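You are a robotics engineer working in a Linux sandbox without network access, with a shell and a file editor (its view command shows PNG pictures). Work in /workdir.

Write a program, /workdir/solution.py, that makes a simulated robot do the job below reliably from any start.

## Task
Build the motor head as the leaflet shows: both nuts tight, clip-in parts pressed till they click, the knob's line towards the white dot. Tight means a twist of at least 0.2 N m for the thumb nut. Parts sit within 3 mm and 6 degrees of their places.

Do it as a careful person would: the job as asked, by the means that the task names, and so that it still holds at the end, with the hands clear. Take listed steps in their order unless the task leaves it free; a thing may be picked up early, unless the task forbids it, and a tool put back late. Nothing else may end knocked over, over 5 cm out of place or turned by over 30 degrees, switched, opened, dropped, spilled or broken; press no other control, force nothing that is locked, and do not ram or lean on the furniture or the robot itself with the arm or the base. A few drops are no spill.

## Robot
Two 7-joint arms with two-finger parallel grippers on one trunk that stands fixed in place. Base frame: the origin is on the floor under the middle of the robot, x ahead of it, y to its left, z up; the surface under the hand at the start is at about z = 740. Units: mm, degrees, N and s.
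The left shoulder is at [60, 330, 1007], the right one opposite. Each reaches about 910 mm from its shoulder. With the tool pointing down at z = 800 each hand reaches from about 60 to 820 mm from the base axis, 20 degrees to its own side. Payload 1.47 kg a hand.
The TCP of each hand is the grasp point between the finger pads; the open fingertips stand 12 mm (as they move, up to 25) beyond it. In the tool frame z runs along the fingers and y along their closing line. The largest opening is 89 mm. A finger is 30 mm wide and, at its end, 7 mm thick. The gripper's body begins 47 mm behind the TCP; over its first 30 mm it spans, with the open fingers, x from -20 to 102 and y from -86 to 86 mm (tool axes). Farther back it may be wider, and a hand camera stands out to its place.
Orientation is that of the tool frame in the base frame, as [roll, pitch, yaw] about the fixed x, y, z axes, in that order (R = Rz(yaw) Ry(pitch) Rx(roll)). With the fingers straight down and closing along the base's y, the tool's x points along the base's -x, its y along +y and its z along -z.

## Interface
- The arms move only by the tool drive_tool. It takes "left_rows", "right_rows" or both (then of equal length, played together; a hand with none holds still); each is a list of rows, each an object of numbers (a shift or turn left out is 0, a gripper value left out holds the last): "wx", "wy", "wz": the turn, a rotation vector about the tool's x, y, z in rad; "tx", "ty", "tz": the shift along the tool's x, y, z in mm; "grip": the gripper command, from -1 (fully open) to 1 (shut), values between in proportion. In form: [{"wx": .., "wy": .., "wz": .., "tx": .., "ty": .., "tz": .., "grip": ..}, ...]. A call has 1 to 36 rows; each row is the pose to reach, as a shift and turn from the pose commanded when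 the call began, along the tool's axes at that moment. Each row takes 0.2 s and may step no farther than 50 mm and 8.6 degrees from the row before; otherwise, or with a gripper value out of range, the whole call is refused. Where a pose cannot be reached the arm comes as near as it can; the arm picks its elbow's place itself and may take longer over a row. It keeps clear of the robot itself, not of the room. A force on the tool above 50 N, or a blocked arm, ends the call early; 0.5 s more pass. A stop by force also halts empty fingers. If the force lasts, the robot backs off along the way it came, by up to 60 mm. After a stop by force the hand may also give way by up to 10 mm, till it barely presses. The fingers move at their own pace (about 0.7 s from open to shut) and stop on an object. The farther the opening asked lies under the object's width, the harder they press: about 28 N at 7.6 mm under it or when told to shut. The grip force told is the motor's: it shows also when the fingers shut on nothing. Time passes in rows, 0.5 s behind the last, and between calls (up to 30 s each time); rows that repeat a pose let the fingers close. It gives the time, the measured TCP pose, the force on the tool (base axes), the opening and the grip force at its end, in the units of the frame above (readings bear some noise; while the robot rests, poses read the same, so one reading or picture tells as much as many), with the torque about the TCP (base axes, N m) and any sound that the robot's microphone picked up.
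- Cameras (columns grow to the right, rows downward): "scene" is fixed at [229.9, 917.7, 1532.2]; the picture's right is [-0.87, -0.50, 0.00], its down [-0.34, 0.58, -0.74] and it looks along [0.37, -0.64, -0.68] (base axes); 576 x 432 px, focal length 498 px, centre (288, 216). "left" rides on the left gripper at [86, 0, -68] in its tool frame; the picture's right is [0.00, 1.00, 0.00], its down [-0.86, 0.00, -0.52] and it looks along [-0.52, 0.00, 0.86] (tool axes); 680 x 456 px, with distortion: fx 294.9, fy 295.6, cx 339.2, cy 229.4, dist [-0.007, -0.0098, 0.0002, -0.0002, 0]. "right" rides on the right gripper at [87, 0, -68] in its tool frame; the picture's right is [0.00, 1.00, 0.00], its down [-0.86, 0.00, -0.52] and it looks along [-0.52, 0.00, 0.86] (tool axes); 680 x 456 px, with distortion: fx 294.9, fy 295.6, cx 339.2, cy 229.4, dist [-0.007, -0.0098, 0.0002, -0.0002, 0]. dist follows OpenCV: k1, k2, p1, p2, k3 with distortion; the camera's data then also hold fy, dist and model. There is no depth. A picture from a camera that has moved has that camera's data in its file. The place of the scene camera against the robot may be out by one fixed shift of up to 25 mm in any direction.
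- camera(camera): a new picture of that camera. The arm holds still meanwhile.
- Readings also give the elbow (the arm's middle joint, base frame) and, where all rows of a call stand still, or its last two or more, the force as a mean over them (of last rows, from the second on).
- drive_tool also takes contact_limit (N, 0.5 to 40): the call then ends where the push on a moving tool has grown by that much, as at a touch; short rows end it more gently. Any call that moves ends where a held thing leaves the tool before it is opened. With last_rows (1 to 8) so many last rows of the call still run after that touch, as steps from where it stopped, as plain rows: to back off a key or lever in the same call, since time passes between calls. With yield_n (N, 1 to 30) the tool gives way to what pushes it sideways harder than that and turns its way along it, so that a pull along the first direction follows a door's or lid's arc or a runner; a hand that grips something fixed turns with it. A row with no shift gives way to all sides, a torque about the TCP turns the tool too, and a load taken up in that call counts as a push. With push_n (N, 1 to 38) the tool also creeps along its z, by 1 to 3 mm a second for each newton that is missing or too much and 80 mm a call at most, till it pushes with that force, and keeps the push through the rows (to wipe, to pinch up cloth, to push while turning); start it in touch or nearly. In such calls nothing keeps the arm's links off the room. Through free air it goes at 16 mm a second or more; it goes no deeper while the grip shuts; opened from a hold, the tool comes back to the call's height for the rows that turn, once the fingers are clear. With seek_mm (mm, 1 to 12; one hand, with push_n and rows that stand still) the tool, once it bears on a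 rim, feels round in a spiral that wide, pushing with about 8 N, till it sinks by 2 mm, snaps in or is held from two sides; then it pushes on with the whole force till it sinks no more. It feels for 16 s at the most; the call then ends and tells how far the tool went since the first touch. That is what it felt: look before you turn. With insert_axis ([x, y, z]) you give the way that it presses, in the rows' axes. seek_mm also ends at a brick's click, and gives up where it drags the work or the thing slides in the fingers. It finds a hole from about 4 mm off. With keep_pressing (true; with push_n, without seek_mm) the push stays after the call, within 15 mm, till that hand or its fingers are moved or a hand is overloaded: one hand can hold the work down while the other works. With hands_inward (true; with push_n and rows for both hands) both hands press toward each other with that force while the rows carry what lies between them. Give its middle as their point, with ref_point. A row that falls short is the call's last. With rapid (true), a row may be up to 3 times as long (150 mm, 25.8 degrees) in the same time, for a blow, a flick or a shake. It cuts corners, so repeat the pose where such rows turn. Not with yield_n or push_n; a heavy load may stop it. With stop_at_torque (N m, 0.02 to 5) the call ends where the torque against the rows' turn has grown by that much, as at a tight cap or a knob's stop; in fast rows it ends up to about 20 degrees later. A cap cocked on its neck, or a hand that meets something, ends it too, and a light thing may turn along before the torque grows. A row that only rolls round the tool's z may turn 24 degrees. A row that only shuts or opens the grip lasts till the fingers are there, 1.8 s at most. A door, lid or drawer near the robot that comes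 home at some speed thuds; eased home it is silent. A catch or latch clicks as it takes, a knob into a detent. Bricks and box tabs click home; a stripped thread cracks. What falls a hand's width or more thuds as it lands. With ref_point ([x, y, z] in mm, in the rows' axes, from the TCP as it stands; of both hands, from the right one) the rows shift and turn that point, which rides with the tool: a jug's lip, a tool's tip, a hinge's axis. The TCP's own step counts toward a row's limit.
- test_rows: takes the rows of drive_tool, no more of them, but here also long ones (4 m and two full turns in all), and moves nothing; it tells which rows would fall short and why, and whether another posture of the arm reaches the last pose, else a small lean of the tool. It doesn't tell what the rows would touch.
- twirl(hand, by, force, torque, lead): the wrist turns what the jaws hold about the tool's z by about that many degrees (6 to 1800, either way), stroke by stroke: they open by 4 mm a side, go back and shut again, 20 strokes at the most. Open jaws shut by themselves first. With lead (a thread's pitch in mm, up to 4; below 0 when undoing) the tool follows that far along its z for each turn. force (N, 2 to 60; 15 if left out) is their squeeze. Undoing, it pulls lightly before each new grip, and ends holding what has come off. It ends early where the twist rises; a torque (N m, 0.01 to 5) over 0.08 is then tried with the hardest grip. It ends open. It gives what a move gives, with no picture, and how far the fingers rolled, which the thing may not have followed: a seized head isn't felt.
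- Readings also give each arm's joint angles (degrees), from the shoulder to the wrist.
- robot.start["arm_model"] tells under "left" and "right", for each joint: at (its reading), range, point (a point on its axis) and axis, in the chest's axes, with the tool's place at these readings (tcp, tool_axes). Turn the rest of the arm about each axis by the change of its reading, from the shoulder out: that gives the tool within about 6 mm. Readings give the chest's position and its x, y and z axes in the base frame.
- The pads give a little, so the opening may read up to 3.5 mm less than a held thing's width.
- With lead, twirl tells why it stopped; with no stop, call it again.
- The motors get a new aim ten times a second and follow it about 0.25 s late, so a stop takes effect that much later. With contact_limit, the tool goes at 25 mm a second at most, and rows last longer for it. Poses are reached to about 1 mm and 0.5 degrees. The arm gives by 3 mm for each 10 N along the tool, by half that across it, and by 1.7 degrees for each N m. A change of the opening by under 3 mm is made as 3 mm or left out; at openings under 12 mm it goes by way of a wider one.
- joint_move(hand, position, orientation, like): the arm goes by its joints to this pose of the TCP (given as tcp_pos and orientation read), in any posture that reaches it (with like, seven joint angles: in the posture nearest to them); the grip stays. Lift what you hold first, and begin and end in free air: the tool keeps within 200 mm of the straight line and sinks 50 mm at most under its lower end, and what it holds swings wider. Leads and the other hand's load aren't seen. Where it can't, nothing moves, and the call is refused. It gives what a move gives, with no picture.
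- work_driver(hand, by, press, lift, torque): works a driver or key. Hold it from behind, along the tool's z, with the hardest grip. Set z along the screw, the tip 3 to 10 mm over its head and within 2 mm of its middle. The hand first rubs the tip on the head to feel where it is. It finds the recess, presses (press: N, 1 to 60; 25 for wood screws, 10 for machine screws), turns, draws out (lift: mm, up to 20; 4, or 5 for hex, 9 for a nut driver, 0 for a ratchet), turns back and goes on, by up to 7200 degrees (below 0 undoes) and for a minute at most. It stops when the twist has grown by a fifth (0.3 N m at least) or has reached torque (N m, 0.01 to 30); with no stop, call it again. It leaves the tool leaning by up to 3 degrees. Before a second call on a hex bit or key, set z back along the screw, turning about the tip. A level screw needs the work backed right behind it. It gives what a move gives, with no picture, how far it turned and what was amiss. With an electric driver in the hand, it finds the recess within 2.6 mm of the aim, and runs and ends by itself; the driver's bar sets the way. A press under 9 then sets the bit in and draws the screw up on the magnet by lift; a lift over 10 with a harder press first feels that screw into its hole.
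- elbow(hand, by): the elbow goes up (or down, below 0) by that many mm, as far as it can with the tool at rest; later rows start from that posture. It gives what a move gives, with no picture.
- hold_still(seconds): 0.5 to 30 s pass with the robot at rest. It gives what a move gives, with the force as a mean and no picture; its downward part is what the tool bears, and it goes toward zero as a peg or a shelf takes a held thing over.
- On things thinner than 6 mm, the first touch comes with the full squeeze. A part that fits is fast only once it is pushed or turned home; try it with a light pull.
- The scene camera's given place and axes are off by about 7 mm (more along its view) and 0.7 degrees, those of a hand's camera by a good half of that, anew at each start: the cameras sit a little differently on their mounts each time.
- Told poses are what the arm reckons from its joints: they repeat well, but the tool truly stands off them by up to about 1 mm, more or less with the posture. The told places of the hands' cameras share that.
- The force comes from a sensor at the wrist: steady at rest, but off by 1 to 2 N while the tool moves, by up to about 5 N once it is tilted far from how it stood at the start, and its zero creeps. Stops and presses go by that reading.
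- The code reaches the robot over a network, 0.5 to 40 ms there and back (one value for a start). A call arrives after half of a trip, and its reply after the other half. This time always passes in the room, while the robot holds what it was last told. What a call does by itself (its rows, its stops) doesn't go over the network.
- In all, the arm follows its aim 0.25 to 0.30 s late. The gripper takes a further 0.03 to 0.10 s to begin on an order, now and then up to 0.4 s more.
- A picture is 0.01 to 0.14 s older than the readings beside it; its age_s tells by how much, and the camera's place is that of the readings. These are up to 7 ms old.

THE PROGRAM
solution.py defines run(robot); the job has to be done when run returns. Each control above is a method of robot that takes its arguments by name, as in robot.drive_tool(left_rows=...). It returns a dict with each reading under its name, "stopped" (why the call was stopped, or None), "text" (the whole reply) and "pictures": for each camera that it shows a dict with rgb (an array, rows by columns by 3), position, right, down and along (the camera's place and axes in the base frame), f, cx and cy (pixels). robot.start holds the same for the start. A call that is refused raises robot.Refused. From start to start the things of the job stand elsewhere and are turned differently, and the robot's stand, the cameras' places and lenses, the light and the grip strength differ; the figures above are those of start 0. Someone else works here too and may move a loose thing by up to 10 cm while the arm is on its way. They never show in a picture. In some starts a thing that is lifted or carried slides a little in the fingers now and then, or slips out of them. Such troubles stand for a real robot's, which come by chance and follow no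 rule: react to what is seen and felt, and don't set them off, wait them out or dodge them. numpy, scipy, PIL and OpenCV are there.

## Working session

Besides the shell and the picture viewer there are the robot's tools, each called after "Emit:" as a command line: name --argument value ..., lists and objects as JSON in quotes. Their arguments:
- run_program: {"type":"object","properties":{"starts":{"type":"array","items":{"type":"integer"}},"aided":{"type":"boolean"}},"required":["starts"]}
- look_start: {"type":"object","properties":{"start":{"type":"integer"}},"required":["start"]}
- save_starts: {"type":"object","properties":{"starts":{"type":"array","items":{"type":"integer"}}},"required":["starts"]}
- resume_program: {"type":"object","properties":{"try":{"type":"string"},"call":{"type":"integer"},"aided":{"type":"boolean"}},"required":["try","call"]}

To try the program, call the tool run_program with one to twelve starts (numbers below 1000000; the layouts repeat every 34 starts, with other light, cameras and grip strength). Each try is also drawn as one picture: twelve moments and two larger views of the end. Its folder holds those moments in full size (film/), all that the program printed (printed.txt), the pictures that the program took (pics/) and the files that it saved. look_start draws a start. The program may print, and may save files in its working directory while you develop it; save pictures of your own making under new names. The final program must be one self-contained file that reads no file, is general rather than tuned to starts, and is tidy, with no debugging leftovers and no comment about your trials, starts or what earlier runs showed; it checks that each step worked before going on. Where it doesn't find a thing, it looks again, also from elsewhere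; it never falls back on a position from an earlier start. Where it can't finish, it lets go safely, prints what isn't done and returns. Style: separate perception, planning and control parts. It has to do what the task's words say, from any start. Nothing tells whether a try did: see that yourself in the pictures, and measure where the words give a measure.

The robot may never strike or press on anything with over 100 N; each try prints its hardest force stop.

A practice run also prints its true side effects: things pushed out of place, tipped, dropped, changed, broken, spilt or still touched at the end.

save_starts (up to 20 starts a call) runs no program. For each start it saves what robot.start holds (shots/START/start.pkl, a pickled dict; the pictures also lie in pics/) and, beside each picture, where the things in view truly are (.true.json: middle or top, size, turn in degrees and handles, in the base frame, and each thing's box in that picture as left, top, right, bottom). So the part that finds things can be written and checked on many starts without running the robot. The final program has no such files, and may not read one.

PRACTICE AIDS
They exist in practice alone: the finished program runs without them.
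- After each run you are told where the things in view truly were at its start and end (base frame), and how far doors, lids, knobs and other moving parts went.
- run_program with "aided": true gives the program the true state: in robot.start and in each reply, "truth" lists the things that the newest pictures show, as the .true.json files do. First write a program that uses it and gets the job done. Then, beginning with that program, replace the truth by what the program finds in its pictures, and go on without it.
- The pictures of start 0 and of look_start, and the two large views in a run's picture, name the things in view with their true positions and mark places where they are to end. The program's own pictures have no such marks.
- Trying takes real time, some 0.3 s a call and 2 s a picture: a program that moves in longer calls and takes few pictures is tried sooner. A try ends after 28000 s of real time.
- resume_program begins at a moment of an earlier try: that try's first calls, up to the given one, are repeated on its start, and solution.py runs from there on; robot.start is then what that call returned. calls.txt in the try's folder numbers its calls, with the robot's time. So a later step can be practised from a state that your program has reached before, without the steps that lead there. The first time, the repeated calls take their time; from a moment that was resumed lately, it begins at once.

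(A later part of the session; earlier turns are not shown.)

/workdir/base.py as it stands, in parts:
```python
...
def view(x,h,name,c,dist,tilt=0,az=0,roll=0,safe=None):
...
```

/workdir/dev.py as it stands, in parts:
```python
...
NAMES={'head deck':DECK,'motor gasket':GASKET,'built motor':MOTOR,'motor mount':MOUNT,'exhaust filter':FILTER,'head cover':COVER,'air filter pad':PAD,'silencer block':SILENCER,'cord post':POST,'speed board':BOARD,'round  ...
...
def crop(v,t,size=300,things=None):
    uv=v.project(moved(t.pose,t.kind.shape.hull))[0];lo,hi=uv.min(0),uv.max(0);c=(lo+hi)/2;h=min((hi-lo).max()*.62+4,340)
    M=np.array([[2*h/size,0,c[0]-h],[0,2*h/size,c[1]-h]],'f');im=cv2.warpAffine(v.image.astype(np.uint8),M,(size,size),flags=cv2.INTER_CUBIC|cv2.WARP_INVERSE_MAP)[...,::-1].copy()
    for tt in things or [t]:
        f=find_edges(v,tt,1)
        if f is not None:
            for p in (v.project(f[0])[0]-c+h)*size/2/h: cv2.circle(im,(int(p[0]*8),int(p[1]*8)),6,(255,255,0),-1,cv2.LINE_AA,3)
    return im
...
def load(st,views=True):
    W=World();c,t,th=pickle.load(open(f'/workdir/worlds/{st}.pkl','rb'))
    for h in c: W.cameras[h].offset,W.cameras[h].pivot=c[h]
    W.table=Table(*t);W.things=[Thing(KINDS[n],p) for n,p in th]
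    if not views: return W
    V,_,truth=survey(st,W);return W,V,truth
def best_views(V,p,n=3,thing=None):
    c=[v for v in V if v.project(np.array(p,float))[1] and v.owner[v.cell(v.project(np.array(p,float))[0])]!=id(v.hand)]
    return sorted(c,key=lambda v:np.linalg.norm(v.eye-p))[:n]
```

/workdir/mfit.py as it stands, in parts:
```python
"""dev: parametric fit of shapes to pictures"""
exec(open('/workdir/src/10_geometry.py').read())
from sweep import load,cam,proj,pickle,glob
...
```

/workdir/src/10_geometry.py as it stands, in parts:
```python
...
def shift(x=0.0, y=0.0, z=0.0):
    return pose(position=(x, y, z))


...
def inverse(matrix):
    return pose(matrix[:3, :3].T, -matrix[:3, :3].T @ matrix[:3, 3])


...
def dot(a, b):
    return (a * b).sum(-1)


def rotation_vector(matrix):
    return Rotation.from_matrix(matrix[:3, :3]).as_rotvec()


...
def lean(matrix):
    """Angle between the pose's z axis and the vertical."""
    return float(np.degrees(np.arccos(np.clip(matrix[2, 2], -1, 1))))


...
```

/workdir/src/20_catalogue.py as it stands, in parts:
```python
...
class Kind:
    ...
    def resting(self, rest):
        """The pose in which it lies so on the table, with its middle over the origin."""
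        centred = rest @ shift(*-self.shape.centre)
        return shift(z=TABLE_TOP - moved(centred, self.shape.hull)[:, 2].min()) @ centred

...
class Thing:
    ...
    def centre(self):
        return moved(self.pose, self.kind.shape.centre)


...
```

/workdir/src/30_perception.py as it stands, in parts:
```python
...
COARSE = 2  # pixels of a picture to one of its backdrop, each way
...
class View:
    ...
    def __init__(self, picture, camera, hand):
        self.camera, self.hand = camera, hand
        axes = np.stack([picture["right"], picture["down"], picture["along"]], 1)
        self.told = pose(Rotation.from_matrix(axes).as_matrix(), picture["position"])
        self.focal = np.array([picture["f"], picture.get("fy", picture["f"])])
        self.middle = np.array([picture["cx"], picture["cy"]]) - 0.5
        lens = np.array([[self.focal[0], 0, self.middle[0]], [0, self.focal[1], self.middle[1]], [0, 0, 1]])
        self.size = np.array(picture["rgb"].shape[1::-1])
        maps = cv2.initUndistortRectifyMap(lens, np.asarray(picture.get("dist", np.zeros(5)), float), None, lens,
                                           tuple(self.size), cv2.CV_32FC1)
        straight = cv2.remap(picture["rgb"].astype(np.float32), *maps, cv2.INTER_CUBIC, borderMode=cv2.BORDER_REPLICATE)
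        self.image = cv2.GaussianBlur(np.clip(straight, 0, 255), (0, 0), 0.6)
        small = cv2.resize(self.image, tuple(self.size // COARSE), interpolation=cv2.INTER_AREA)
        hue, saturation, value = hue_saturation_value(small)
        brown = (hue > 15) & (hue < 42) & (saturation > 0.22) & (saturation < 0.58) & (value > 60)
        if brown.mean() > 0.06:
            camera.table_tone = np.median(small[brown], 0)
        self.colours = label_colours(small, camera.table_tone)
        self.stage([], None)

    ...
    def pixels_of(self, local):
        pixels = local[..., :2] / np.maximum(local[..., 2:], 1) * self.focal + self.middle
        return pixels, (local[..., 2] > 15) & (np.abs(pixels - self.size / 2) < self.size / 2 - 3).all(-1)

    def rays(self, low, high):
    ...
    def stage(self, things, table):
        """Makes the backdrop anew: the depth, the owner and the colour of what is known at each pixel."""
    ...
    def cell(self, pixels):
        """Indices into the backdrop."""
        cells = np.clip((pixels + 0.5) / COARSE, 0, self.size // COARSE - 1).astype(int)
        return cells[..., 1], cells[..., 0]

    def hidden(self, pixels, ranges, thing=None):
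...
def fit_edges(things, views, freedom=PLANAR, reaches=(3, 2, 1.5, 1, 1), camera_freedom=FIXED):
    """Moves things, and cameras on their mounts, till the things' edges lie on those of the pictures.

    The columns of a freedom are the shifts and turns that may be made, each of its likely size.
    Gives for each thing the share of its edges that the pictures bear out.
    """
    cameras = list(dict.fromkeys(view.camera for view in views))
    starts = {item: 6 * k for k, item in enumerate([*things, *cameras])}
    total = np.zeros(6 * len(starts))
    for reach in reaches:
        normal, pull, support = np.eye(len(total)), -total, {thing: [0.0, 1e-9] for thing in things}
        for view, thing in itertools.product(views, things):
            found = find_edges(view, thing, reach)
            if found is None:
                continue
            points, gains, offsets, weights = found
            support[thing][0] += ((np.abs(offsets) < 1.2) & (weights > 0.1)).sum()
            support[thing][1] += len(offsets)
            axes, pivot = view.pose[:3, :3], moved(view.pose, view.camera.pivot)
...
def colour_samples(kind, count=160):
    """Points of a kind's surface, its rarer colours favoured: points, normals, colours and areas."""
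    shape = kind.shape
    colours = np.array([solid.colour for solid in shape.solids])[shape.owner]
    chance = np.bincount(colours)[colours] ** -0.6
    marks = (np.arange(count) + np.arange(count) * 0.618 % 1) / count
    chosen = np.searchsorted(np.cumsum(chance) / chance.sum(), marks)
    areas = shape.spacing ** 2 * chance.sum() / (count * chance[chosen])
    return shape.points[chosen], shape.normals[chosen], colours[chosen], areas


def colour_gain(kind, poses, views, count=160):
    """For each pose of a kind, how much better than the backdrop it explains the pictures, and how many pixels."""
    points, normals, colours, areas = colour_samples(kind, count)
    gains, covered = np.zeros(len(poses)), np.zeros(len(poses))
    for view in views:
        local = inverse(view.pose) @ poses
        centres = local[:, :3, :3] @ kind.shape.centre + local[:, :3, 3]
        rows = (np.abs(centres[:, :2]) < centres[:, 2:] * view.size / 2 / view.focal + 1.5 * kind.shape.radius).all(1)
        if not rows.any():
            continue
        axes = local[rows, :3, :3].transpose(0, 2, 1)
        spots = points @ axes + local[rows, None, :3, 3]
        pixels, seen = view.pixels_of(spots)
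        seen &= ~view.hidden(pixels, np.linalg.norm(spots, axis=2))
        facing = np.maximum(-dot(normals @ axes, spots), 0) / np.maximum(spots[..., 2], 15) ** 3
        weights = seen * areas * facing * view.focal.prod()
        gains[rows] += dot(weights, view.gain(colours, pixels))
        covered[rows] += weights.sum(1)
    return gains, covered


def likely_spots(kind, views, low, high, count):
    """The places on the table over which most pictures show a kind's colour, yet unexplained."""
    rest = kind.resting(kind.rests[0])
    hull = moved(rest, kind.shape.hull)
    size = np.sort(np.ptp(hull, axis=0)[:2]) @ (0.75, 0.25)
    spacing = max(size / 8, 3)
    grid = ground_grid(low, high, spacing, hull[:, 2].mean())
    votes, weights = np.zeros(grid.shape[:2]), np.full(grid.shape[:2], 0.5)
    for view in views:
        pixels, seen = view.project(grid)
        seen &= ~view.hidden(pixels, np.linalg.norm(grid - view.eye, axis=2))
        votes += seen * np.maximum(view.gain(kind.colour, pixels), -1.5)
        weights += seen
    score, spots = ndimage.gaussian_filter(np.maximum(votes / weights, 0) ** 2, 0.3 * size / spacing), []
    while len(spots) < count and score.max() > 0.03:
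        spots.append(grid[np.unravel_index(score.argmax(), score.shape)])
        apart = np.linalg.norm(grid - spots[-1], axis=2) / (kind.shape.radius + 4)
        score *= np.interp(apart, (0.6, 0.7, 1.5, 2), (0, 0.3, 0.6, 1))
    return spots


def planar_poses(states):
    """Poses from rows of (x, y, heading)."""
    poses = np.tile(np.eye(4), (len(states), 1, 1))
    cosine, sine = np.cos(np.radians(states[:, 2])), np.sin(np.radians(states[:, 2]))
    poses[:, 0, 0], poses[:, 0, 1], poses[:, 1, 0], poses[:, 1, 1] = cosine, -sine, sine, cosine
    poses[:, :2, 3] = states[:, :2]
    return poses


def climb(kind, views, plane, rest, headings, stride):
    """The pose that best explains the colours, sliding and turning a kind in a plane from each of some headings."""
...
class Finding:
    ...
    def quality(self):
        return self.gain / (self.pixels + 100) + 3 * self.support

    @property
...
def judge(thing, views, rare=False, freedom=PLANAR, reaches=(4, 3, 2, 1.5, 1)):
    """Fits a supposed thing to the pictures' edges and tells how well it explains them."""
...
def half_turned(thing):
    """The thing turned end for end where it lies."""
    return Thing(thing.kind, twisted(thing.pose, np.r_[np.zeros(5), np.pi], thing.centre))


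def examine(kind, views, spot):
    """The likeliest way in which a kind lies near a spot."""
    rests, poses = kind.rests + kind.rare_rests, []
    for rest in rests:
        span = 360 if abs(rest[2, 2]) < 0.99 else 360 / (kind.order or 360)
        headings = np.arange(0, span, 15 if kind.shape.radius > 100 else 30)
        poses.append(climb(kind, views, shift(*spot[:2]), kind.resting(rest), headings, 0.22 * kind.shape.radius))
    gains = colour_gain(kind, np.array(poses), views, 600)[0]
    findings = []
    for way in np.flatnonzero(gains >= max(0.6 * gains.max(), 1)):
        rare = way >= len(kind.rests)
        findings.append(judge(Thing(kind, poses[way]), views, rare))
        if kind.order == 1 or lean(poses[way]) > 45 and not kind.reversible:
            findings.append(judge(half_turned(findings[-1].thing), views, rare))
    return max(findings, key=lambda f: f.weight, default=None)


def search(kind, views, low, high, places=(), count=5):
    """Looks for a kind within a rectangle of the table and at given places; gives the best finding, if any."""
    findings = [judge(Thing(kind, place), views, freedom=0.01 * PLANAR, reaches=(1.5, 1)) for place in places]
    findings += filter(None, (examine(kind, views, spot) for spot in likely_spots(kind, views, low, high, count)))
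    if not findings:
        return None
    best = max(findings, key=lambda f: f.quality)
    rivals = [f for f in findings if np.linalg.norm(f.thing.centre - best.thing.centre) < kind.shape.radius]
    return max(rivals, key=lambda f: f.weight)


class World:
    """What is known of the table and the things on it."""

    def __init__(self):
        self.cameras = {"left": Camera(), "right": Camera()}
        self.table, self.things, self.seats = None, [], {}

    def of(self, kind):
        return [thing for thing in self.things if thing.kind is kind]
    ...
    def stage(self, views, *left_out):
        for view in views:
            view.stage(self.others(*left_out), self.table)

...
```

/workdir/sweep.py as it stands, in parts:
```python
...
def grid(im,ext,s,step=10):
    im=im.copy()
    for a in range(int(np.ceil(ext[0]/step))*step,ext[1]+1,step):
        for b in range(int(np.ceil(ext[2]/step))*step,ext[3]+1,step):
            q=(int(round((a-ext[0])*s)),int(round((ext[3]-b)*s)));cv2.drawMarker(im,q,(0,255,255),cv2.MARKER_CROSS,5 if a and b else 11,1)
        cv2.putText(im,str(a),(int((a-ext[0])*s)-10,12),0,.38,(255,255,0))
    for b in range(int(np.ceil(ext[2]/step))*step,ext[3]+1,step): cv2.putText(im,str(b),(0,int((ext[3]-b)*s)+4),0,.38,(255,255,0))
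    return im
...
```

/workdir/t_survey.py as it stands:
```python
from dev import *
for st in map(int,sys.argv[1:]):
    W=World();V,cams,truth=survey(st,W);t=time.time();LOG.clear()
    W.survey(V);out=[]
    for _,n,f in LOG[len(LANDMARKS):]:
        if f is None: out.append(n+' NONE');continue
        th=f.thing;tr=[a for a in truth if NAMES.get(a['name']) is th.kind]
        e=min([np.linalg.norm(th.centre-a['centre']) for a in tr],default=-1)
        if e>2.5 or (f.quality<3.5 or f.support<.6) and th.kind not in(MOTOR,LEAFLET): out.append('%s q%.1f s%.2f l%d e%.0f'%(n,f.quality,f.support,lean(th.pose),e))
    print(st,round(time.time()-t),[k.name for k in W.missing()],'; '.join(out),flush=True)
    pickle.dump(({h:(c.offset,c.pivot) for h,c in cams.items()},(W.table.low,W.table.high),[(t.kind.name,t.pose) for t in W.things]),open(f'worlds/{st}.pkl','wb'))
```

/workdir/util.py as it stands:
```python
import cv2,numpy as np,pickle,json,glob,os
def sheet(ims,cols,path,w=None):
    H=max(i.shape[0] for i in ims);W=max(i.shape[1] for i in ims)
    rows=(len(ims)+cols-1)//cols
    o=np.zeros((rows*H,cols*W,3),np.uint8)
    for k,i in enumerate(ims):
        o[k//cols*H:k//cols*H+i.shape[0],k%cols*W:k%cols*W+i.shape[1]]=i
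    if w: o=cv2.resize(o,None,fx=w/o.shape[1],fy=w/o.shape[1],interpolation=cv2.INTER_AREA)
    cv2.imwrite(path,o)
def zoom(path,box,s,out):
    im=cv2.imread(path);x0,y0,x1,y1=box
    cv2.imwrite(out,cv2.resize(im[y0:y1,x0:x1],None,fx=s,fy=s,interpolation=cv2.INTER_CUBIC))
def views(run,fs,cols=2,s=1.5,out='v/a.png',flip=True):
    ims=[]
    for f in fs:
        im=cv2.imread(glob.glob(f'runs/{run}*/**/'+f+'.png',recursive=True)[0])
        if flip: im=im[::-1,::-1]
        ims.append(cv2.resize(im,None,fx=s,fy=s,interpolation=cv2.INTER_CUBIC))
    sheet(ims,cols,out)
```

```bash
cd /workdir && python - <<'E'
p='src/30_perception.py';s=open(p).read()
a=s.index("    score, spots = ndimage");b=s.index("def planar_poses")
s=s[:a]+'''    mass = np.maximum(votes / weights, 0) ** 2
    score, spots, reach = ndimage.gaussian_filter(mass, 0.3 * size / spacing), [], kind.shape.radius + 4
    least = max(0.03, 0.04 * score.max())
    while len(spots) < count and score.max() > least:
        peak = spot = grid[np.unravel_index(score.argmax(), score.shape)]
        for _ in range(3):
            near = np.linalg.norm(grid - spot, axis=2) < reach
            spot = np.average(grid[near], 0, mass[near] + 1e-9)
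        score *= np.interp(np.linalg.norm(grid - peak, axis=2) / reach, (0.6, 0.7, 1.5, 2), (0, 0.3, 0.6, 1))
        if all(np.linalg.norm(spot - other) > 0.4 * reach for other in spots):
            spots.append(spot)
    return spots


'''+s[b:]
a=s.index("def examine(");b=s.index("def search(")
s=s[:a]+'''def examine(kind, views, spot, rare):
    """The likeliest of the usual or the rare ways in which a kind may lie near a spot."""
    poses = []
    for rest in kind.rare_rests if rare else kind.rests:
        span = 360 if abs(rest[2, 2]) < 0.99 else 360 / (kind.order or 360)
        headings = np.arange(0, span, 15 if kind.shape.radius > 100 else 30)
        poses.append(climb(kind, views, shift(*spot[:2]), kind.resting(rest), headings, 0.22 * kind.shape.radius))
    gains, findings = colour_gain(kind, np.array(poses).reshape(-1, 4, 4), views, 600)[0], []
    for way in np.flatnonzero(gains >= 0.6 * gains.max(initial=1)):
        findings.append(judge(Thing(kind, poses[way]), views, rare))
        if kind.order == 1 or lean(poses[way]) > 45 and not kind.reversible:
            findings.append(judge(half_turned(findings[-1].thing), views, rare))
    return findings


'''+s[b:]
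a=s.index("    findings += filter(None");b=s.index("class World:")
s=s[:a]+'''    for rare, spot in itertools.product((False, True), likely_spots(kind, views, low, high, count)):
        if not any(f.support > (0.65 if rare else 0.8) and f.quality > 4 for f in findings):
            findings += examine(kind, views, spot, rare)
    if not findings:
        return None
    best = max(findings, key=lambda f: f.quality)
    rivals = [f for f in findings if np.linalg.norm(f.thing.centre - best.thing.centre) < kind.shape.radius]
    return max(rivals, key=lambda f: f.weight)


'''+s[b:]
s=s.replace('''        local = inverse(view.pose) @ poses
''','''        local = (inverse(view.pose) @ poses).astype(np.float32)
''').replace("return shape.points[chosen], shape.normals[chosen], colours[chosen], areas","return shape.points[chosen].astype(np.float32), shape.normals[chosen].astype(np.float32), colours[chosen], areas")
s=s.replace('''self.focal = np.array([picture["f"], picture.get("fy", picture["f"])])''','''self.focal = np.array([picture["f"], picture.get("fy", picture["f"])], np.float32)''').replace('''np.array([picture["cx"], picture["cy"]]) - 0.5''','''np.array([picture["cx"], picture["cy"]], np.float32) - 0.5''')
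s=s.replace('''        pixels = local[..., :2] / np.maximum(local[..., 2:], 1) * self.focal + self.middle
        return pixels, (local[..., 2] > 15) & (np.abs(pixels - self.size / 2) < self.size / 2 - 3).all(-1)
''','''        depth = np.maximum(local[..., 2], 1)
        u, v = (local[..., k] / depth * self.focal[k] + self.middle[k] for k in (0, 1))
        return np.stack([u, v], -1), (depth > 15) & (u > 3) & (v > 3) & (u < self.size[0] - 4) & (v < self.size[1] - 4)
''')
s=s.replace('''        cells = np.clip((pixels + 0.5) / COARSE, 0, self.size // COARSE - 1).astype(int)
        return cells[..., 1], cells[..., 0]
''','''        return tuple(np.clip((pixels[..., k] + 0.5) / COARSE, 0, int(self.size[k]) // COARSE - 1).astype(int) for k in (1, 0))
''')
s=s.replace("np.linalg.norm(spots, axis=2))","np.sqrt(dot(spots, spots)))")
open(p,'w').write(s)
p='src/10_geometry.py';s=open(p).read()
s=s.replace("    return (a * b).sum(-1)","    return np.einsum(\"...i,...i->...\", a, b)")
open(p,'w').write(s)
E
(./py t_survey.py 34 35 36 37 38 39 40 41 42 43 44 45 > /tmp/o1 2>&1 & ./py t_survey.py 46 47 48 49 50 51 52 53 54 55 56 > /tmp/o2 2>&1; wait); cat /tmp/o1 /tmp/o2
```

```text
34 17 [] 
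35 20 [] deck q4.0 s0.52 l0 e1; gasket q7.0 s0.92 l0 e3; silencer q3.3 s0.93 l0 e1
36 18 [] exhaust filter q2.4 s0.37 l90 e46
37 16 [] knob q3.7 s0.58 l0 e-1
38 17 [] 
39 19 [] cover q4.3 s0.56 l0 e2; handle q4.6 s0.59 l0 e-1; motor q3.1 s0.92 l0 e730
40 17 [] 
41 15 [] 
42 19 [] 
43 15 [] 
44 13 [] 
45 15 [] motor q3.6 s1.00 l0 e647
46 16 [] 
47 16 [] 
48 21 [] cord post q5.3 s0.58 l80 e7
49 16 [] 
50 17 [] 
51 17 [] 
52 17 [] knob q3.7 s0.47 l0 e-1
53 15 [] 
54 18 [] 
55 16 [] 
56 18 [] 
```

Emit:
run_program --starts '[57,58,59,60,61,62,63,64,65,66,67]' --aided true

```text
start 57: the program ran to its end; ended at 36 s after 28 calls; force stops 0; side effects: none; picture: runs/014_start57/film.png
truly, at the start (base frame, mm): head deck middle [644.0, 318.0, 818.0], turned -90.0 degrees; motor gasket middle [695.0, -134.0, 745.0], turned -84.0 degrees; built motor middle [701.0, 27.0, 796.0], turned -78.0 degrees; motor mount middle [507.0, 116.0, 747.0], turned 87.0 degrees; exhaust filter middle [889.0, -95.0, 770.0], turned -100.0 degrees; head cover middle [713.0, 676.0, 814.0], turned 19.0 degrees; air filter pad middle [458.0, 567.0, 747.0], turned 126.0 degrees; silencer block middle [402.0, -147.0, 773.0], turned 138.0 degrees; silencer block middle [599.0, -259.0, 773.0], turned -83.0 degrees; cord post middle [460.0, 354.0, 749.0], turned 102.0 degrees; cord post middle [482.0, 426.0, 749.0], turned -108.0 degrees; speed board middle [579.0, 77.0, 768.0], turned -85.0 degrees; round capacitor middle [431.0, 84.0, 751.0], turned -52.0 degrees; square relay middle [482.0, -134.0, 751.0], turned 47.0 degrees; thumb nut middle [406.0, 424.0, 749.0], turned 111.0 degrees; thumb nut middle [412.0, -27.0, 749.0], turned -28.0 degrees
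truly, at the end (base frame, mm): head deck middle [644.0, 318.0, 818.0], turned -90.0 degrees; motor gasket middle [695.0, -134.0, 745.0], turned -84.0 degrees; built motor middle [701.0, 27.0, 796.0], turned -78.0 degrees; motor mount middle [507.0, 116.0, 747.0], turned 87.0 degrees; exhaust filter middle [889.0, -95.0, 770.0], turned -100.0 degrees; head cover middle [713.0, 676.0, 814.0], turned 19.0 degrees; air filter pad middle [458.0, 567.0, 747.0], turned 126.0 degrees; silencer block middle [402.0, -147.0, 773.0], turned 138.0 degrees; silencer block middle [599.0, -259.0, 773.0], turned -83.0 degrees; cord post middle [460.0, 354.0, 749.0], turned 102.0 degrees; cord post middle [482.0, 426.0, 749.0], turned -108.0 degrees; speed board middle [579.0, 77.0, 768.0], turned -85.0 degrees; round capacitor middle [431.0, 84.0, 751.0], turned -52.0 degrees; square relay middle [482.0, -134.0, 751.0], turned 47.0 degrees; thumb nut middle [406.0, 424.0, 749.0], turned 111.0 degrees; thumb nut middle [412.0, -27.0, 749.0], turned -28.0 degrees

start 58: the program ran to its end; ended at 35 s after 28 calls; force stops 0; side effects: none; picture: runs/014_start58/film.png
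truly, at the start (base frame, mm): head deck middle [606.0, 180.0, 818.0], turned -90.0 degrees; motor gasket middle [696.0, -288.0, 745.0], turned 176.0 degrees; built motor middle [703.0, -68.0, 796.0], turned -84.0 degrees; motor mount middle [457.0, -286.0, 747.0], turned 48.0 degrees; exhaust filter middle [702.0, -182.0, 770.0], turned 19.0 degrees; head cover middle [719.0, 581.0, 814.0], turned -100.0 degrees; air filter pad middle [530.0, 406.0, 747.0], turned -3.0 degrees; silencer block middle [404.0, -48.0, 773.0], turned 171.0 degrees; silencer block middle [603.0, -230.0, 773.0], turned -38.0 degrees; cord post middle [628.0, 390.0, 749.0], turned 158.0 degrees; cord post middle [430.0, 207.0, 772.0], turned -90.0 degrees; speed board middle [556.0, -43.0, 768.0], turned -96.0 degrees; round capacitor middle [517.0, -129.0, 751.0], turned -20.0 degrees; square relay middle [887.0, -157.0, 751.0], turned 170.0 degrees; thumb nut middle [439.0, 345.0, 749.0], turned -23.0 degrees; thumb nut middle [392.0, 148.0, 749.0], turned -72.0 degrees
truly, at the end (base frame, mm): head deck middle [606.0, 180.0, 818.0], turned -90.0 degrees; motor gasket middle [696.0, -288.0, 745.0], turned 176.0 degrees; built motor middle [703.0, -68.0, 796.0], turned -84.0 degrees; motor mount middle [457.0, -286.0, 747.0], turned 48.0 degrees; exhaust filter middle [702.0, -182.0, 770.0], turned 19.0 degrees; head cover middle [719.0, 581.0, 814.0], turned -100.0 degrees; air filter pad middle [530.0, 406.0, 747.0], turned -3.0 degrees; silencer block middle [404.0, -48.0, 773.0], turned 171.0 degrees; silencer block middle [603.0, -230.0, 773.0], turned -38.0 degrees; cord post middle [628.0, 390.0, 749.0], turned 158.0 degrees; cord post middle [430.0, 207.0, 772.0], turned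 -90.0 degrees; speed board middle [556.0, -43.0, 768.0], turned -96.0 degrees; round capacitor middle [517.0, -129.0, 751.0], turned -20.0 degrees; square relay middle [887.0, -157.0, 751.0], turned 170.0 degrees; thumb nut middle [439.0, 345.0, 749.0], turned -23.0 degrees; thumb nut middle [392.0, 148.0, 749.0], turned -72.0 degrees

start 59: the program ran to its end; ended at 35 s after 28 calls; force stops 0; side effects: none; picture: runs/014_start59/film.png
truly, at the start (base frame, mm): head deck middle [606.0, 180.0, 818.0], turned -90.0 degrees; motor gasket middle [669.0, -217.0, 745.0], turned -93.0 degrees; built motor middle [700.0, -77.0, 796.0], turned -82.0 degrees; motor mount middle [484.0, -315.0, 747.0], turned -111.0 degrees; exhaust filter middle [668.0, -364.0, 770.0], turned 47.0 degrees; head cover middle [638.0, 511.0, 814.0], turned 87.0 degrees; air filter pad middle [448.0, 450.0, 747.0], turned -174.0 degrees; silencer block middle [568.0, -111.0, 773.0], turned -106.0 degrees; silencer block middle [898.0, -183.0, 773.0], turned -96.0 degrees; cord post middle [410.0, 345.0, 749.0], turned 107.0 degrees; cord post middle [430.0, 207.0, 772.0], turned -90.0 degrees; speed board middle [576.0, -37.0, 748.0], turned 178.0 degrees; round capacitor middle [565.0, -174.0, 751.0], turned 166.0 degrees; square relay middle [441.0, -246.0, 751.0], turned 87.0 degrees; thumb nut middle [392.0, 156.0, 749.0], turned 4.0 degrees; thumb nut middle [429.0, 6.0, 749.0], turned -141.0 degrees
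truly, at the end (base frame, mm): head deck middle [606.0, 180.0, 818.0], turned -90.0 degrees; motor gasket middle [669.0, -217.0, 745.0], turned -93.0 degrees; built motor middle [700.0, -77.0, 796.0], turned -82.0 degrees; motor mount middle [484.0, -315.0, 747.0], turned -111.0 degrees; exhaust filter middle [668.0, -364.0, 770.0], turned 47.0 degrees; head cover middle [638.0, 511.0, 814.0], turned 87.0 degrees; air filter pad middle [448.0, 450.0, 747.0], turned -174.0 degrees; silencer block middle [568.0, -111.0, 773.0], turned -106.0 degrees; silencer block middle [898.0, -183.0, 773.0], turned -96.0 degrees; cord post middle [410.0, 345.0, 749.0], turned 107.0 degrees; cord post middle [430.0, 207.0, 772.0], turned -90.0 degrees; speed board middle [576.0, -37.0, 748.0], turned 178.0 degrees; round capacitor middle [565.0, -174.0, 751.0], turned 166.0 degrees; square relay middle [441.0, -246.0, 751.0], turned 87.0 degrees; thumb nut middle [392.0, 156.0, 749.0], turned 4.0 degrees; thumb nut middle [429.0, 6.0, 749.0], turned -141.0 degrees

start 60: the program ran to its end; ended at 34 s after 28 calls; force stops 0; side effects: none; picture: runs/014_start60/film.png
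truly, at the start (base frame, mm): head deck middle [639.0, 308.0, 818.0], turned -90.0 degrees; motor gasket middle [853.0, -67.0, 745.0], turned -55.0 degrees; built motor middle [699.0, 5.0, 796.0], turned -84.0 degrees; motor mount middle [436.0, -74.0, 747.0], turned -91.0 degrees; exhaust filter middle [541.0, -101.0, 770.0], turned -33.0 degrees; head cover middle [700.0, 689.0, 814.0], turned -127.0 degrees; air filter pad middle [443.0, 510.0, 747.0], turned -93.0 degrees; silencer block middle [443.0, -187.0, 773.0], turned -98.0 degrees; silencer block middle [689.0, -233.0, 773.0], turned 168.0 degrees; cord post middle [387.0, 354.0, 749.0], turned -104.0 degrees; cord post middle [430.0, 307.0, 772.0], turned -90.0 degrees; speed board middle [664.0, -129.0, 748.0], turned -108.0 degrees; round capacitor middle [618.0, 113.0, 763.0], turned -118.0 degrees; square relay middle [546.0, -219.0, 751.0], turned -169.0 degrees; thumb nut middle [461.0, 424.0, 749.0], turned -88.0 degrees; thumb nut middle [492.0, 108.0, 749.0], turned -1.0 degrees
truly, at the end (base frame, mm): head deck middle [639.0, 308.0, 818.0], turned -90.0 degrees; motor gasket middle [853.0, -67.0, 745.0], turned -55.0 degrees; built motor middle [699.0, 5.0, 796.0], turned -84.0 degrees; motor mount middle [436.0, -74.0, 747.0], turned -91.0 degrees; exhaust filter middle [541.0, -101.0, 770.0], turned -33.0 degrees; head cover middle [700.0, 689.0, 814.0], turned -127.0 degrees; air filter pad middle [443.0, 510.0, 747.0], turned -93.0 degrees; silencer block middle [443.0, -187.0, 773.0], turned -98.0 degrees; silencer block middle [689.0, -233.0, 773.0], turned 168.0 degrees; cord post middle [387.0, 354.0, 749.0], turned -104.0 degrees; cord post middle [430.0, 307.0, 772.0],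 turned -90.0 degrees; speed board middle [664.0, -129.0, 748.0], turned -108.0 degrees; round capacitor middle [618.0, 113.0, 763.0], turned -118.0 degrees; square relay middle [546.0, -219.0, 751.0], turned -169.0 degrees; thumb nut middle [461.0, 424.0, 749.0], turned -88.0 degrees; red rocker middle [430.0, 203.0, 760.0], turned -90.0 degrees

start 61: the program ran to its end; ended at 37 s after 28 calls; force stops 0; side effects: none; picture: runs/014_start61/film.png
truly, at the start (base frame, mm): head deck middle [656.0, 130.0, 818.0], turned -90.0 degrees; motor gasket middle [734.0, -397.0, 745.0], turned 112.0 degrees; built motor middle [750.0, -125.0, 796.0], turned -82.0 degrees; motor mount middle [855.0, -299.0, 747.0], turned 36.0 degrees; exhaust filter middle [623.0, -121.0, 770.0], turned -71.0 degrees; head cover middle [693.0, 523.0, 814.0], turned 103.0 degrees; air filter pad middle [483.0, 361.0, 747.0], turned 16.0 degrees; silencer block middle [520.0, -329.0, 773.0], turned 28.0 degrees; silencer block middle [553.0, -213.0, 773.0], turned 6.0 degrees; cord post middle [444.0, 104.0, 749.0], turned -55.0 degrees; cord post middle [475.0, 292.0, 749.0], turned 52.0 degrees; speed board middle [468.0, -57.0, 748.0], turned -177.0 degrees; round capacitor middle [816.0, 97.0, 751.0], turned 99.0 degrees; square relay middle [704.0, -304.0, 751.0], turned 61.0 degrees; thumb nut middle [548.0, 345.0, 749.0], turned 116.0 degrees; thumb nut middle [555.0, -72.0, 749.0], turned -1.0 degrees
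truly, at the end (base frame, mm): head deck middle [656.0, 130.0, 818.0], turned -90.0 degrees; motor gasket middle [734.0, -397.0, 745.0], turned 112.0 degrees; built motor middle [750.0, -125.0, 796.0], turned -82.0 degrees; motor mount middle [855.0, -299.0, 747.0], turned 36.0 degrees; exhaust filter middle [623.0, -121.0, 770.0], turned -71.0 degrees; head cover middle [693.0, 523.0, 814.0], turned 103.0 degrees; air filter pad middle [483.0, 361.0, 747.0], turned 16.0 degrees; silencer block middle [520.0, -329.0, 773.0], turned 28.0 degrees; silencer block middle [553.0, -213.0, 773.0], turned 6.0 degrees; cord post middle [475.0, 292.0, 749.0], turned 52.0 degrees; speed board middle [468.0, -57.0, 748.0], turned -177.0 degrees; round capacitor middle [816.0, 97.0, 751.0], turned 99.0 degrees; square relay middle [704.0, -304.0, 751.0], turned 61.0 degrees; thumb nut middle [548.0, 345.0, 749.0], turned 116.0 degrees; thumb nut middle [555.0, -72.0, 749.0], turned -1.0 degrees; red rocker middle [440.0, 38.0, 753.0], turned -79.0 degrees

start 62: the program ran to its end; ended at 37 s after 28 calls; force stops 0; side effects: none; picture: runs/014_start62/film.png
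truly, at the start (base frame, mm): head deck middle [698.0, 251.0, 818.0], turned -89.0 degrees; motor gasket middle [859.0, -182.0, 745.0], turned 37.0 degrees; built motor middle [737.0, -24.0, 796.0], turned 2.0 degrees; motor mount middle [480.0, -208.0, 747.0], turned -147.0 degrees; exhaust filter middle [580.0, -83.0, 770.0], turned 82.0 degrees; head cover middle [721.0, 663.0, 814.0], turned -87.0 degrees; air filter pad middle [581.0, 494.0, 747.0], turned 32.0 degrees; silencer block middle [738.0, -232.0, 773.0], turned 78.0 degrees; silencer block middle [632.0, -281.0, 773.0], turned 84.0 degrees; cord post middle [480.0, 314.0, 772.0], turned -90.0 degrees; cord post middle [480.0, 257.0, 772.0], turned -90.0 degrees; speed board middle [623.0, 22.0, 768.0], turned -97.0 degrees; round capacitor middle [435.0, 29.0, 751.0], turned 163.0 degrees; square relay middle [570.0, 20.0, 751.0], turned -177.0 degrees; thumb nut middle [439.0, 162.0, 749.0], turned 175.0 degrees; thumb nut middle [440.0, -28.0, 749.0], turned -120.0 degrees
truly, at the end (base frame, mm): head deck middle [698.0, 251.0, 818.0], turned -89.0 degrees; motor gasket middle [859.0, -182.0, 745.0], turned 37.0 degrees; built motor middle [737.0, -24.0, 796.0], turned 2.0 degrees; motor mount middle [480.0, -208.0, 747.0], turned -147.0 degrees; exhaust filter middle [580.0, -83.0, 770.0], turned 82.0 degrees; head cover middle [721.0, 663.0, 814.0], turned -87.0 degrees; air filter pad middle [581.0, 494.0, 747.0], turned 32.0 degrees; silencer block middle [738.0, -232.0, 773.0], turned 78.0 degrees; silencer block middle [632.0, -281.0, 773.0], turned 84.0 degrees; cord post middle [480.0, 314.0, 772.0], turned -90.0 degrees; cord post middle [480.0, 257.0, 772.0], turned -90.0 degrees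; speed board middle [623.0, 22.0, 768.0], turned -97.0 degrees; round capacitor middle [435.0, 29.0, 751.0], turned 163.0 degrees; square relay middle [570.0, 20.0, 751.0], turned -177.0 degrees; thumb nut middle [439.0, 162.0, 749.0], turned 175.0 degrees; thumb nut middle [440.0, -28.0, 749.0], turned -120.0 degrees

start 63: the program ran to its end; ended at 39 s after 28 calls; force stops 0; side effects: none; picture: runs/014_start63/film.png
truly, at the start (base frame, mm): head deck middle [606.0, 180.0, 818.0], turned -90.0 degrees; motor gasket middle [781.0, -289.0, 745.0], turned -134.0 degrees; built motor middle [695.0, -84.0, 796.0], turned -89.0 degrees; motor mount middle [642.0, -236.0, 747.0], turned -47.0 degrees; exhaust filter middle [473.0, -261.0, 770.0], turned -5.0 degrees; head cover middle [644.0, 620.0, 814.0], turned -163.0 degrees; air filter pad middle [575.0, 384.0, 747.0], turned -86.0 degrees; silencer block middle [553.0, -193.0, 773.0], turned 147.0 degrees; silencer block middle [536.0, -321.0, 773.0], turned 92.0 degrees; cord post middle [439.0, 371.0, 749.0], turned 103.0 degrees; cord post middle [378.0, 179.0, 749.0], turned 124.0 degrees; speed board middle [580.0, -38.0, 748.0], turned -98.0 degrees; round capacitor middle [533.0, -109.0, 751.0], turned 0.0 degrees; square relay middle [482.0, -178.0, 751.0], turned 105.0 degrees; thumb nut middle [462.0, 459.0, 749.0], turned 11.0 degrees; thumb nut middle [497.0, -11.0, 749.0], turned -177.0 degrees
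truly, at the end (base frame, mm): head deck middle [606.0, 180.0, 818.0], turned -90.0 degrees; motor gasket middle [781.0, -289.0, 745.0], turned -134.0 degrees; built motor middle [695.0, -84.0, 796.0], turned -89.0 degrees; motor mount middle [642.0, -236.0, 747.0], turned -47.0 degrees; exhaust filter middle [473.0, -261.0, 770.0], turned -5.0 degrees; head cover middle [644.0, 620.0, 814.0], turned -163.0 degrees; air filter pad middle [575.0, 384.0, 747.0], turned -86.0 degrees; silencer block middle [553.0, -193.0, 773.0], turned 147.0 degrees; silencer block middle [536.0, -321.0, 773.0], turned 92.0 degrees; cord post middle [439.0, 371.0, 749.0], turned 103.0 degrees; cord post middle [378.0, 179.0, 749.0], turned 124.0 degrees; speed board middle [580.0, -38.0, 748.0], turned -98.0 degrees; round capacitor middle [533.0, -109.0, 751.0], turned 0.0 degrees; square relay middle [482.0, -178.0, 751.0], turned 105.0 degrees; thumb nut middle [462.0, 459.0, 749.0], turned 11.0 degrees; thumb nut middle [497.0, -11.0, 749.0], turned -177.0 degrees

start 64: the program ran to its end; ended at 36 s after 28 calls; force stops 0; side effects: none; picture: runs/014_start64/film.png
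truly, at the start (base frame, mm): head deck middle [633.0, 169.0, 818.0], turned -90.0 degrees; motor gasket middle [612.0, -250.0, 745.0], turned -150.0 degrees; built motor middle [731.0, -85.0, 796.0], turned -86.0 degrees; motor mount middle [607.0, -138.0, 747.0], turned 83.0 degrees; exhaust filter middle [781.0, -239.0, 770.0], turned 151.0 degrees; head cover middle [737.0, 618.0, 814.0], turned 142.0 degrees; air filter pad middle [672.0, 381.0, 747.0], turned 29.0 degrees; silencer block middle [495.0, -303.0, 773.0], turned 89.0 degrees; silencer block middle [536.0, -34.0, 773.0], turned 108.0 degrees; cord post middle [480.0, 264.0, 772.0], turned -90.0 degrees; cord post middle [445.0, 300.0, 749.0], turned -79.0 degrees; speed board middle [538.0, -120.0, 748.0], turned -97.0 degrees; round capacitor middle [434.0, 8.0, 751.0], turned 161.0 degrees; square relay middle [760.0, -313.0, 751.0], turned -44.0 degrees; thumb nut middle [502.0, 511.0, 749.0], turned -57.0 degrees; thumb nut middle [626.0, -55.0, 749.0], turned 156.0 degrees
truly, at the end (base frame, mm): head deck middle [633.0, 169.0, 818.0], turned -90.0 degrees; motor gasket middle [612.0, -250.0, 745.0], turned -150.0 degrees; built motor middle [731.0, -85.0, 796.0], turned -86.0 degrees; motor mount middle [607.0, -138.0, 747.0], turned 83.0 degrees; exhaust filter middle [781.0, -239.0, 770.0], turned 151.0 degrees; head cover middle [737.0, 618.0, 814.0], turned 142.0 degrees; air filter pad middle [672.0, 381.0, 747.0], turned 29.0 degrees; silencer block middle [495.0, -303.0, 773.0], turned 89.0 degrees; silencer block middle [536.0, -34.0, 773.0], turned 108.0 degrees; cord post middle [480.0, 264.0, 772.0], turned -90.0 degrees; cord post middle [445.0, 300.0, 749.0], turned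 -79.0 degrees; speed board middle [538.0, -120.0, 748.0], turned -97.0 degrees; round capacitor middle [434.0, 8.0, 751.0], turned 161.0 degrees; square relay middle [760.0, -313.0, 751.0], turned -44.0 degrees; thumb nut middle [502.0, 511.0, 749.0], turned -57.0 degrees; thumb nut middle [626.0, -55.0, 749.0], turned 156.0 degrees

start 65: the program ran to its end; ended at 36 s after 28 calls; force stops 0; side effects: none; picture: runs/014_start65/film.png
truly, at the start (base frame, mm): head deck middle [606.0, 280.0, 818.0], turned -90.0 degrees; motor gasket middle [671.0, -261.0, 745.0], turned -96.0 degrees; built motor middle [700.0, 25.0, 796.0], turned -82.0 degrees; motor mount middle [495.0, -244.0, 747.0], turned -149.0 degrees; exhaust filter middle [772.0, -127.0, 770.0], turned -124.0 degrees; head cover middle [751.0, 668.0, 814.0], turned -100.0 degrees; air filter pad middle [465.0, 551.0, 747.0], turned -159.0 degrees; silencer block middle [408.0, -145.0, 773.0], turned 32.0 degrees; silencer block middle [639.0, -120.0, 773.0], turned -156.0 degrees; cord post middle [409.0, 401.0, 749.0], turned 47.0 degrees; cord post middle [573.0, 75.0, 749.0], turned -148.0 degrees; speed board middle [563.0, -18.0, 748.0], turned -150.0 degrees; round capacitor middle [542.0, -109.0, 751.0], turned -137.0 degrees; square relay middle [504.0, 54.0, 751.0], turned -174.0 degrees; thumb nut middle [407.0, 479.0, 749.0], turned -52.0 degrees; thumb nut middle [393.0, 317.0, 749.0], turned 166.0 degrees
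truly, at the end (base frame, mm): head deck middle [606.0, 280.0, 818.0], turned -90.0 degrees; motor gasket middle [671.0, -261.0, 745.0], turned -96.0 degrees; built motor middle [700.0, 25.0, 796.0], turned -82.0 degrees; motor mount middle [495.0, -244.0, 747.0], turned -149.0 degrees; exhaust filter middle [772.0, -127.0, 770.0], turned -124.0 degrees; head cover middle [751.0, 668.0, 814.0], turned -100.0 degrees; air filter pad middle [465.0, 551.0, 747.0], turned -159.0 degrees; silencer block middle [408.0, -145.0, 773.0], turned 32.0 degrees; silencer block middle [639.0, -120.0, 773.0], turned -156.0 degrees; cord post middle [409.0, 401.0, 749.0], turned 47.0 degrees; cord post middle [573.0, 75.0, 749.0], turned -148.0 degrees; speed board middle [563.0, -18.0, 748.0], turned -150.0 degrees; round capacitor middle [542.0, -109.0, 751.0], turned -137.0 degrees; square relay middle [504.0, 54.0, 751.0], turned -174.0 degrees; thumb nut middle [407.0, 479.0, 749.0], turned -52.0 degrees; thumb nut middle [393.0, 317.0, 749.0], turned 166.0 degrees

start 66: the program ran to its end; ended at 34 s after 28 calls; force stops 0; side effects: none; picture: runs/014_start66/film.png
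truly, at the start (base frame, mm): head deck middle [672.0, 136.0, 818.0], turned -80.0 degrees; motor gasket middle [904.0, -298.0, 745.0], turned 58.0 degrees; built motor middle [701.0, -135.0, 796.0], turned 87.0 degrees; motor mount middle [696.0, -348.0, 747.0], turned -67.0 degrees; exhaust filter middle [491.0, -293.0, 770.0], turned -175.0 degrees; head cover middle [680.0, 497.0, 814.0], turned -88.0 degrees; air filter pad middle [521.0, 471.0, 747.0], turned -169.0 degrees; silencer block middle [651.0, -249.0, 773.0], turned -36.0 degrees; silencer block middle [540.0, -220.0, 773.0], turned -98.0 degrees; cord post middle [493.0, 558.0, 749.0], turned -21.0 degrees; cord post middle [463.0, 364.0, 749.0], turned 146.0 degrees; speed board middle [531.0, -117.0, 748.0], turned 75.0 degrees; round capacitor middle [442.0, 73.0, 751.0], turned 100.0 degrees; square relay middle [601.0, -155.0, 751.0], turned -171.0 degrees; thumb nut middle [460.0, 440.0, 749.0], turned 87.0 degrees; thumb nut middle [457.0, 6.0, 749.0], turned -54.0 degrees
truly, at the end (base frame, mm): head deck middle [672.0, 136.0, 818.0], turned -80.0 degrees; motor gasket middle [904.0, -298.0, 745.0], turned 58.0 degrees; built motor middle [701.0, -135.0, 796.0], turned 87.0 degrees; motor mount middle [696.0, -348.0, 747.0], turned -67.0 degrees; exhaust filter middle [491.0, -293.0, 770.0], turned -175.0 degrees; head cover middle [680.0, 497.0, 814.0], turned -88.0 degrees; air filter pad middle [521.0, 471.0, 747.0], turned -169.0 degrees; silencer block middle [651.0, -249.0, 773.0], turned -36.0 degrees; silencer block middle [540.0, -220.0, 773.0], turned -98.0 degrees; cord post middle [493.0, 558.0, 749.0], turned -21.0 degrees; cord post middle [463.0, 364.0, 749.0],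 turned 146.0 degrees; speed board middle [531.0, -117.0, 748.0], turned 75.0 degrees; round capacitor middle [442.0, 73.0, 751.0], turned 100.0 degrees; square relay middle [601.0, -155.0, 751.0], turned -171.0 degrees; thumb nut middle [460.0, 440.0, 749.0], turned 87.0 degrees; thumb nut middle [457.0, 6.0, 749.0], turned -54.0 degrees

start 67: the program ran to its end; ended at 36 s after 28 calls; force stops 0; side effects: none; picture: runs/014_start67/film.png
truly, at the start (base frame, mm): head deck middle [587.0, 81.0, 818.0], turned -88.0 degrees; motor gasket middle [774.0, -381.0, 745.0], turned 79.0 degrees; built motor middle [684.0, -196.0, 796.0], turned -84.0 degrees; motor mount middle [606.0, -353.0, 747.0], turned 76.0 degrees; exhaust filter middle [676.0, -367.0, 770.0], turned -57.0 degrees; head cover middle [756.0, 473.0, 814.0], turned -162.0 degrees; air filter pad middle [451.0, 300.0, 747.0], turned -82.0 degrees; silencer block middle [520.0, -251.0, 773.0], turned -143.0 degrees; silencer block middle [531.0, -455.0, 773.0], turned 142.0 degrees; cord post middle [420.0, 235.0, 749.0], turned 37.0 degrees; cord post middle [391.0, 97.0, 749.0], turned -92.0 degrees; speed board middle [576.0, -175.0, 768.0], turned -95.0 degrees; round capacitor middle [427.0, -358.0, 751.0], turned -110.0 degrees; square relay middle [539.0, -326.0, 751.0], turned -114.0 degrees; thumb nut middle [385.0, 305.0, 749.0], turned 88.0 degrees; thumb nut middle [524.0, -122.0, 749.0], turned 90.0 degrees
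truly, at the end (base frame, mm): head deck middle [587.0, 81.0, 818.0], turned -88.0 degrees; motor gasket middle [774.0, -381.0, 745.0], turned 79.0 degrees; built motor middle [684.0, -196.0, 796.0], turned -84.0 degrees; motor mount middle [606.0, -353.0, 747.0], turned 76.0 degrees; exhaust filter middle [676.0, -367.0, 770.0], turned -57.0 degrees; head cover middle [756.0, 473.0, 814.0], turned -162.0 degrees; air filter pad middle [451.0, 300.0, 747.0], turned -82.0 degrees; silencer block middle [520.0, -251.0, 773.0], turned -143.0 degrees; silencer block middle [531.0, -455.0, 773.0], turned 142.0 degrees; cord post middle [420.0, 235.0, 749.0], turned 37.0 degrees; cord post middle [391.0, 97.0, 749.0], turned -92.0 degrees; speed board middle [576.0, -175.0, 768.0], turned -95.0 degrees; round capacitor middle [427.0, -358.0, 751.0], turned -110.0 degrees; square relay middle [539.0, -326.0, 751.0], turned -114.0 degrees; thumb nut middle [385.0, 305.0, 749.0], turned 88.0 degrees; thumb nut middle [524.0, -122.0, 749.0], turned 90.0 degrees
```

```bash
cd /workdir && sed -i 's/{thing: \[0.0, 1e-9\] for thing in things}/{thing: [0.0, 6.0] for thing in things}/' src/30_perception.py && python - <<'E'
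p='src/30_perception.py';s=open(p).read()
s=s.replace('''        return self.gain / (self.pixels + 100) + 3 * self.support
''','''        unseen = self.thing.kind.shape.radius ** 2
        return (self.gain + 3 * self.support * self.pixels) / (self.pixels + 0.5 * unseen)
''')
open(p,'w').write(s)
E
(./py t_survey.py $(seq 34 50) > /tmp/o1 2>&1 & ./py t_survey.py $(seq 51 67) > /tmp/o2 2>&1; wait); cat /tmp/o1 /tmp/o2 | grep -v '\[\] $'
```

```text
34 16 [] speed board q3.4 s0.84 l0 e0
35 18 [] deck q3.8 s0.52 l0 e1; gasket q6.6 s0.92 l0 e3; silencer q3.0 s0.91 l0 e1
36 17 [] exhaust filter q2.3 s0.37 l90 e46
37 15 [] knob q3.5 s0.57 l0 e-1
39 18 [] cover q4.1 s0.56 l0 e2; handle q4.0 s0.59 l0 e-1
48 21 [] cord post q4.9 s0.58 l80 e7
52 18 [] knob q3.3 s0.30 l0 e-1; knob q3.6 s0.53 l0 e-1
55 17 [] speed board q3.4 s0.82 l0 e2
57 19 ['cord post'] vent cap q3.2 s0.41 l180 e-1; cord post q2.2 s0.51 l80 e290; knob q3.6 s0.58 l0 e-1; cord post q2.2 s0.52 l80 e289
58 19 [] cover q4.0 s0.53 l0 e1; speed board q3.3 s0.72 l0 e1; silencer q2.7 s0.79 l0 e1
63 19 [] cord post q3.6 s0.56 l80 e1
65 17 [] knob q3.0 s0.66 l0 e-1
66 20 [] gasket q5.9 s0.75 l0 e3; exhaust filter q4.8 s0.81 l0 e3; motor mount q6.0 s0.83 l0 e3
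```

```bash
cd /workdir && cat > /tmp/t5.py <<'E'
from dev import *
ims=[]
for st,k in((35,DECK),(36,FILTER),(52,KNOB),(57,CAP),(58,COVER),(63,POST),(66,GASKET),(48,POST)):
    W,V,truth=load(st);W.stage(V)
    t=min(W.of(k),key=lambda t:fit_edges([t],V,FIXED,(1,))[0])
    print(st,t.centre.round(),[a['centre'] for a in truth if NAMES.get(a['name']) is k],W.cameras['left'].offset[:3,3],np.degrees(rotation_vector(W.cameras['left'].offset)),np.degrees(rotation_vector(W.cameras['right'].offset)))
    c=[crop(v,t,260) for v in best_views(V,t.centre)];ims+=c+[c[0]*0]*(3-len(c))
os.system('rm -f v/*.png');sheet(ims,6,'v/a.png')
E
./py /tmp/t5.py
```

```text
35 [669.  89. 818.] [[669.0, 90.0, 818.0]] [ 5.78 -1.12 -8.21] [-0.34  0.07 -0.05] [-0.19  0.09  0.23]
36 [ 597. -124.  770.] [[598.0, -124.0, 770.0]] [ 2.25  2.5  -2.69] [0.22 0.21 0.09] [-0.01  0.04  0.47]
52 [584. 649. 749.] [] [ 2.7   3.74 -3.94] [-0.14 -0.09  0.21] [0.06 0.34 0.17]
57 [440. 349. 748.] [] [-1.63 -0.9  -3.43] [ 0.07  0.29 -0.07] [-0.32  0.45 -0.28]
58 [719. 582. 814.] [[719.0, 581.0, 814.0]] [-2.63 -3.28  2.07] [-0.22 -0.07  0.48] [ 0.38 -0.09  0.27]
63 [379. 179. 749.] [[439.0, 371.0, 749.0], [378.0, 179.0, 749.0]] [ 2.74  2.01 -7.42] [ 0.02 -0.03  0.34] [ 0.15  0.52 -0.17]
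66 [ 906. -300.  745.] [[904.0, -298.0, 745.0]] [-0.17  3.11  2.77] [ 0.11 -0.07 -0.72] [-0.24 -0.23 -0.13]
48 [590.  18. 749.] [[435.0, 199.0, 748.0], [590.0, 17.0, 756.0]] [-1.84 -1.4  -4.39] [ 0.03 -0.31 -0.07] [ 0.43 -0.03 -0.44]
```

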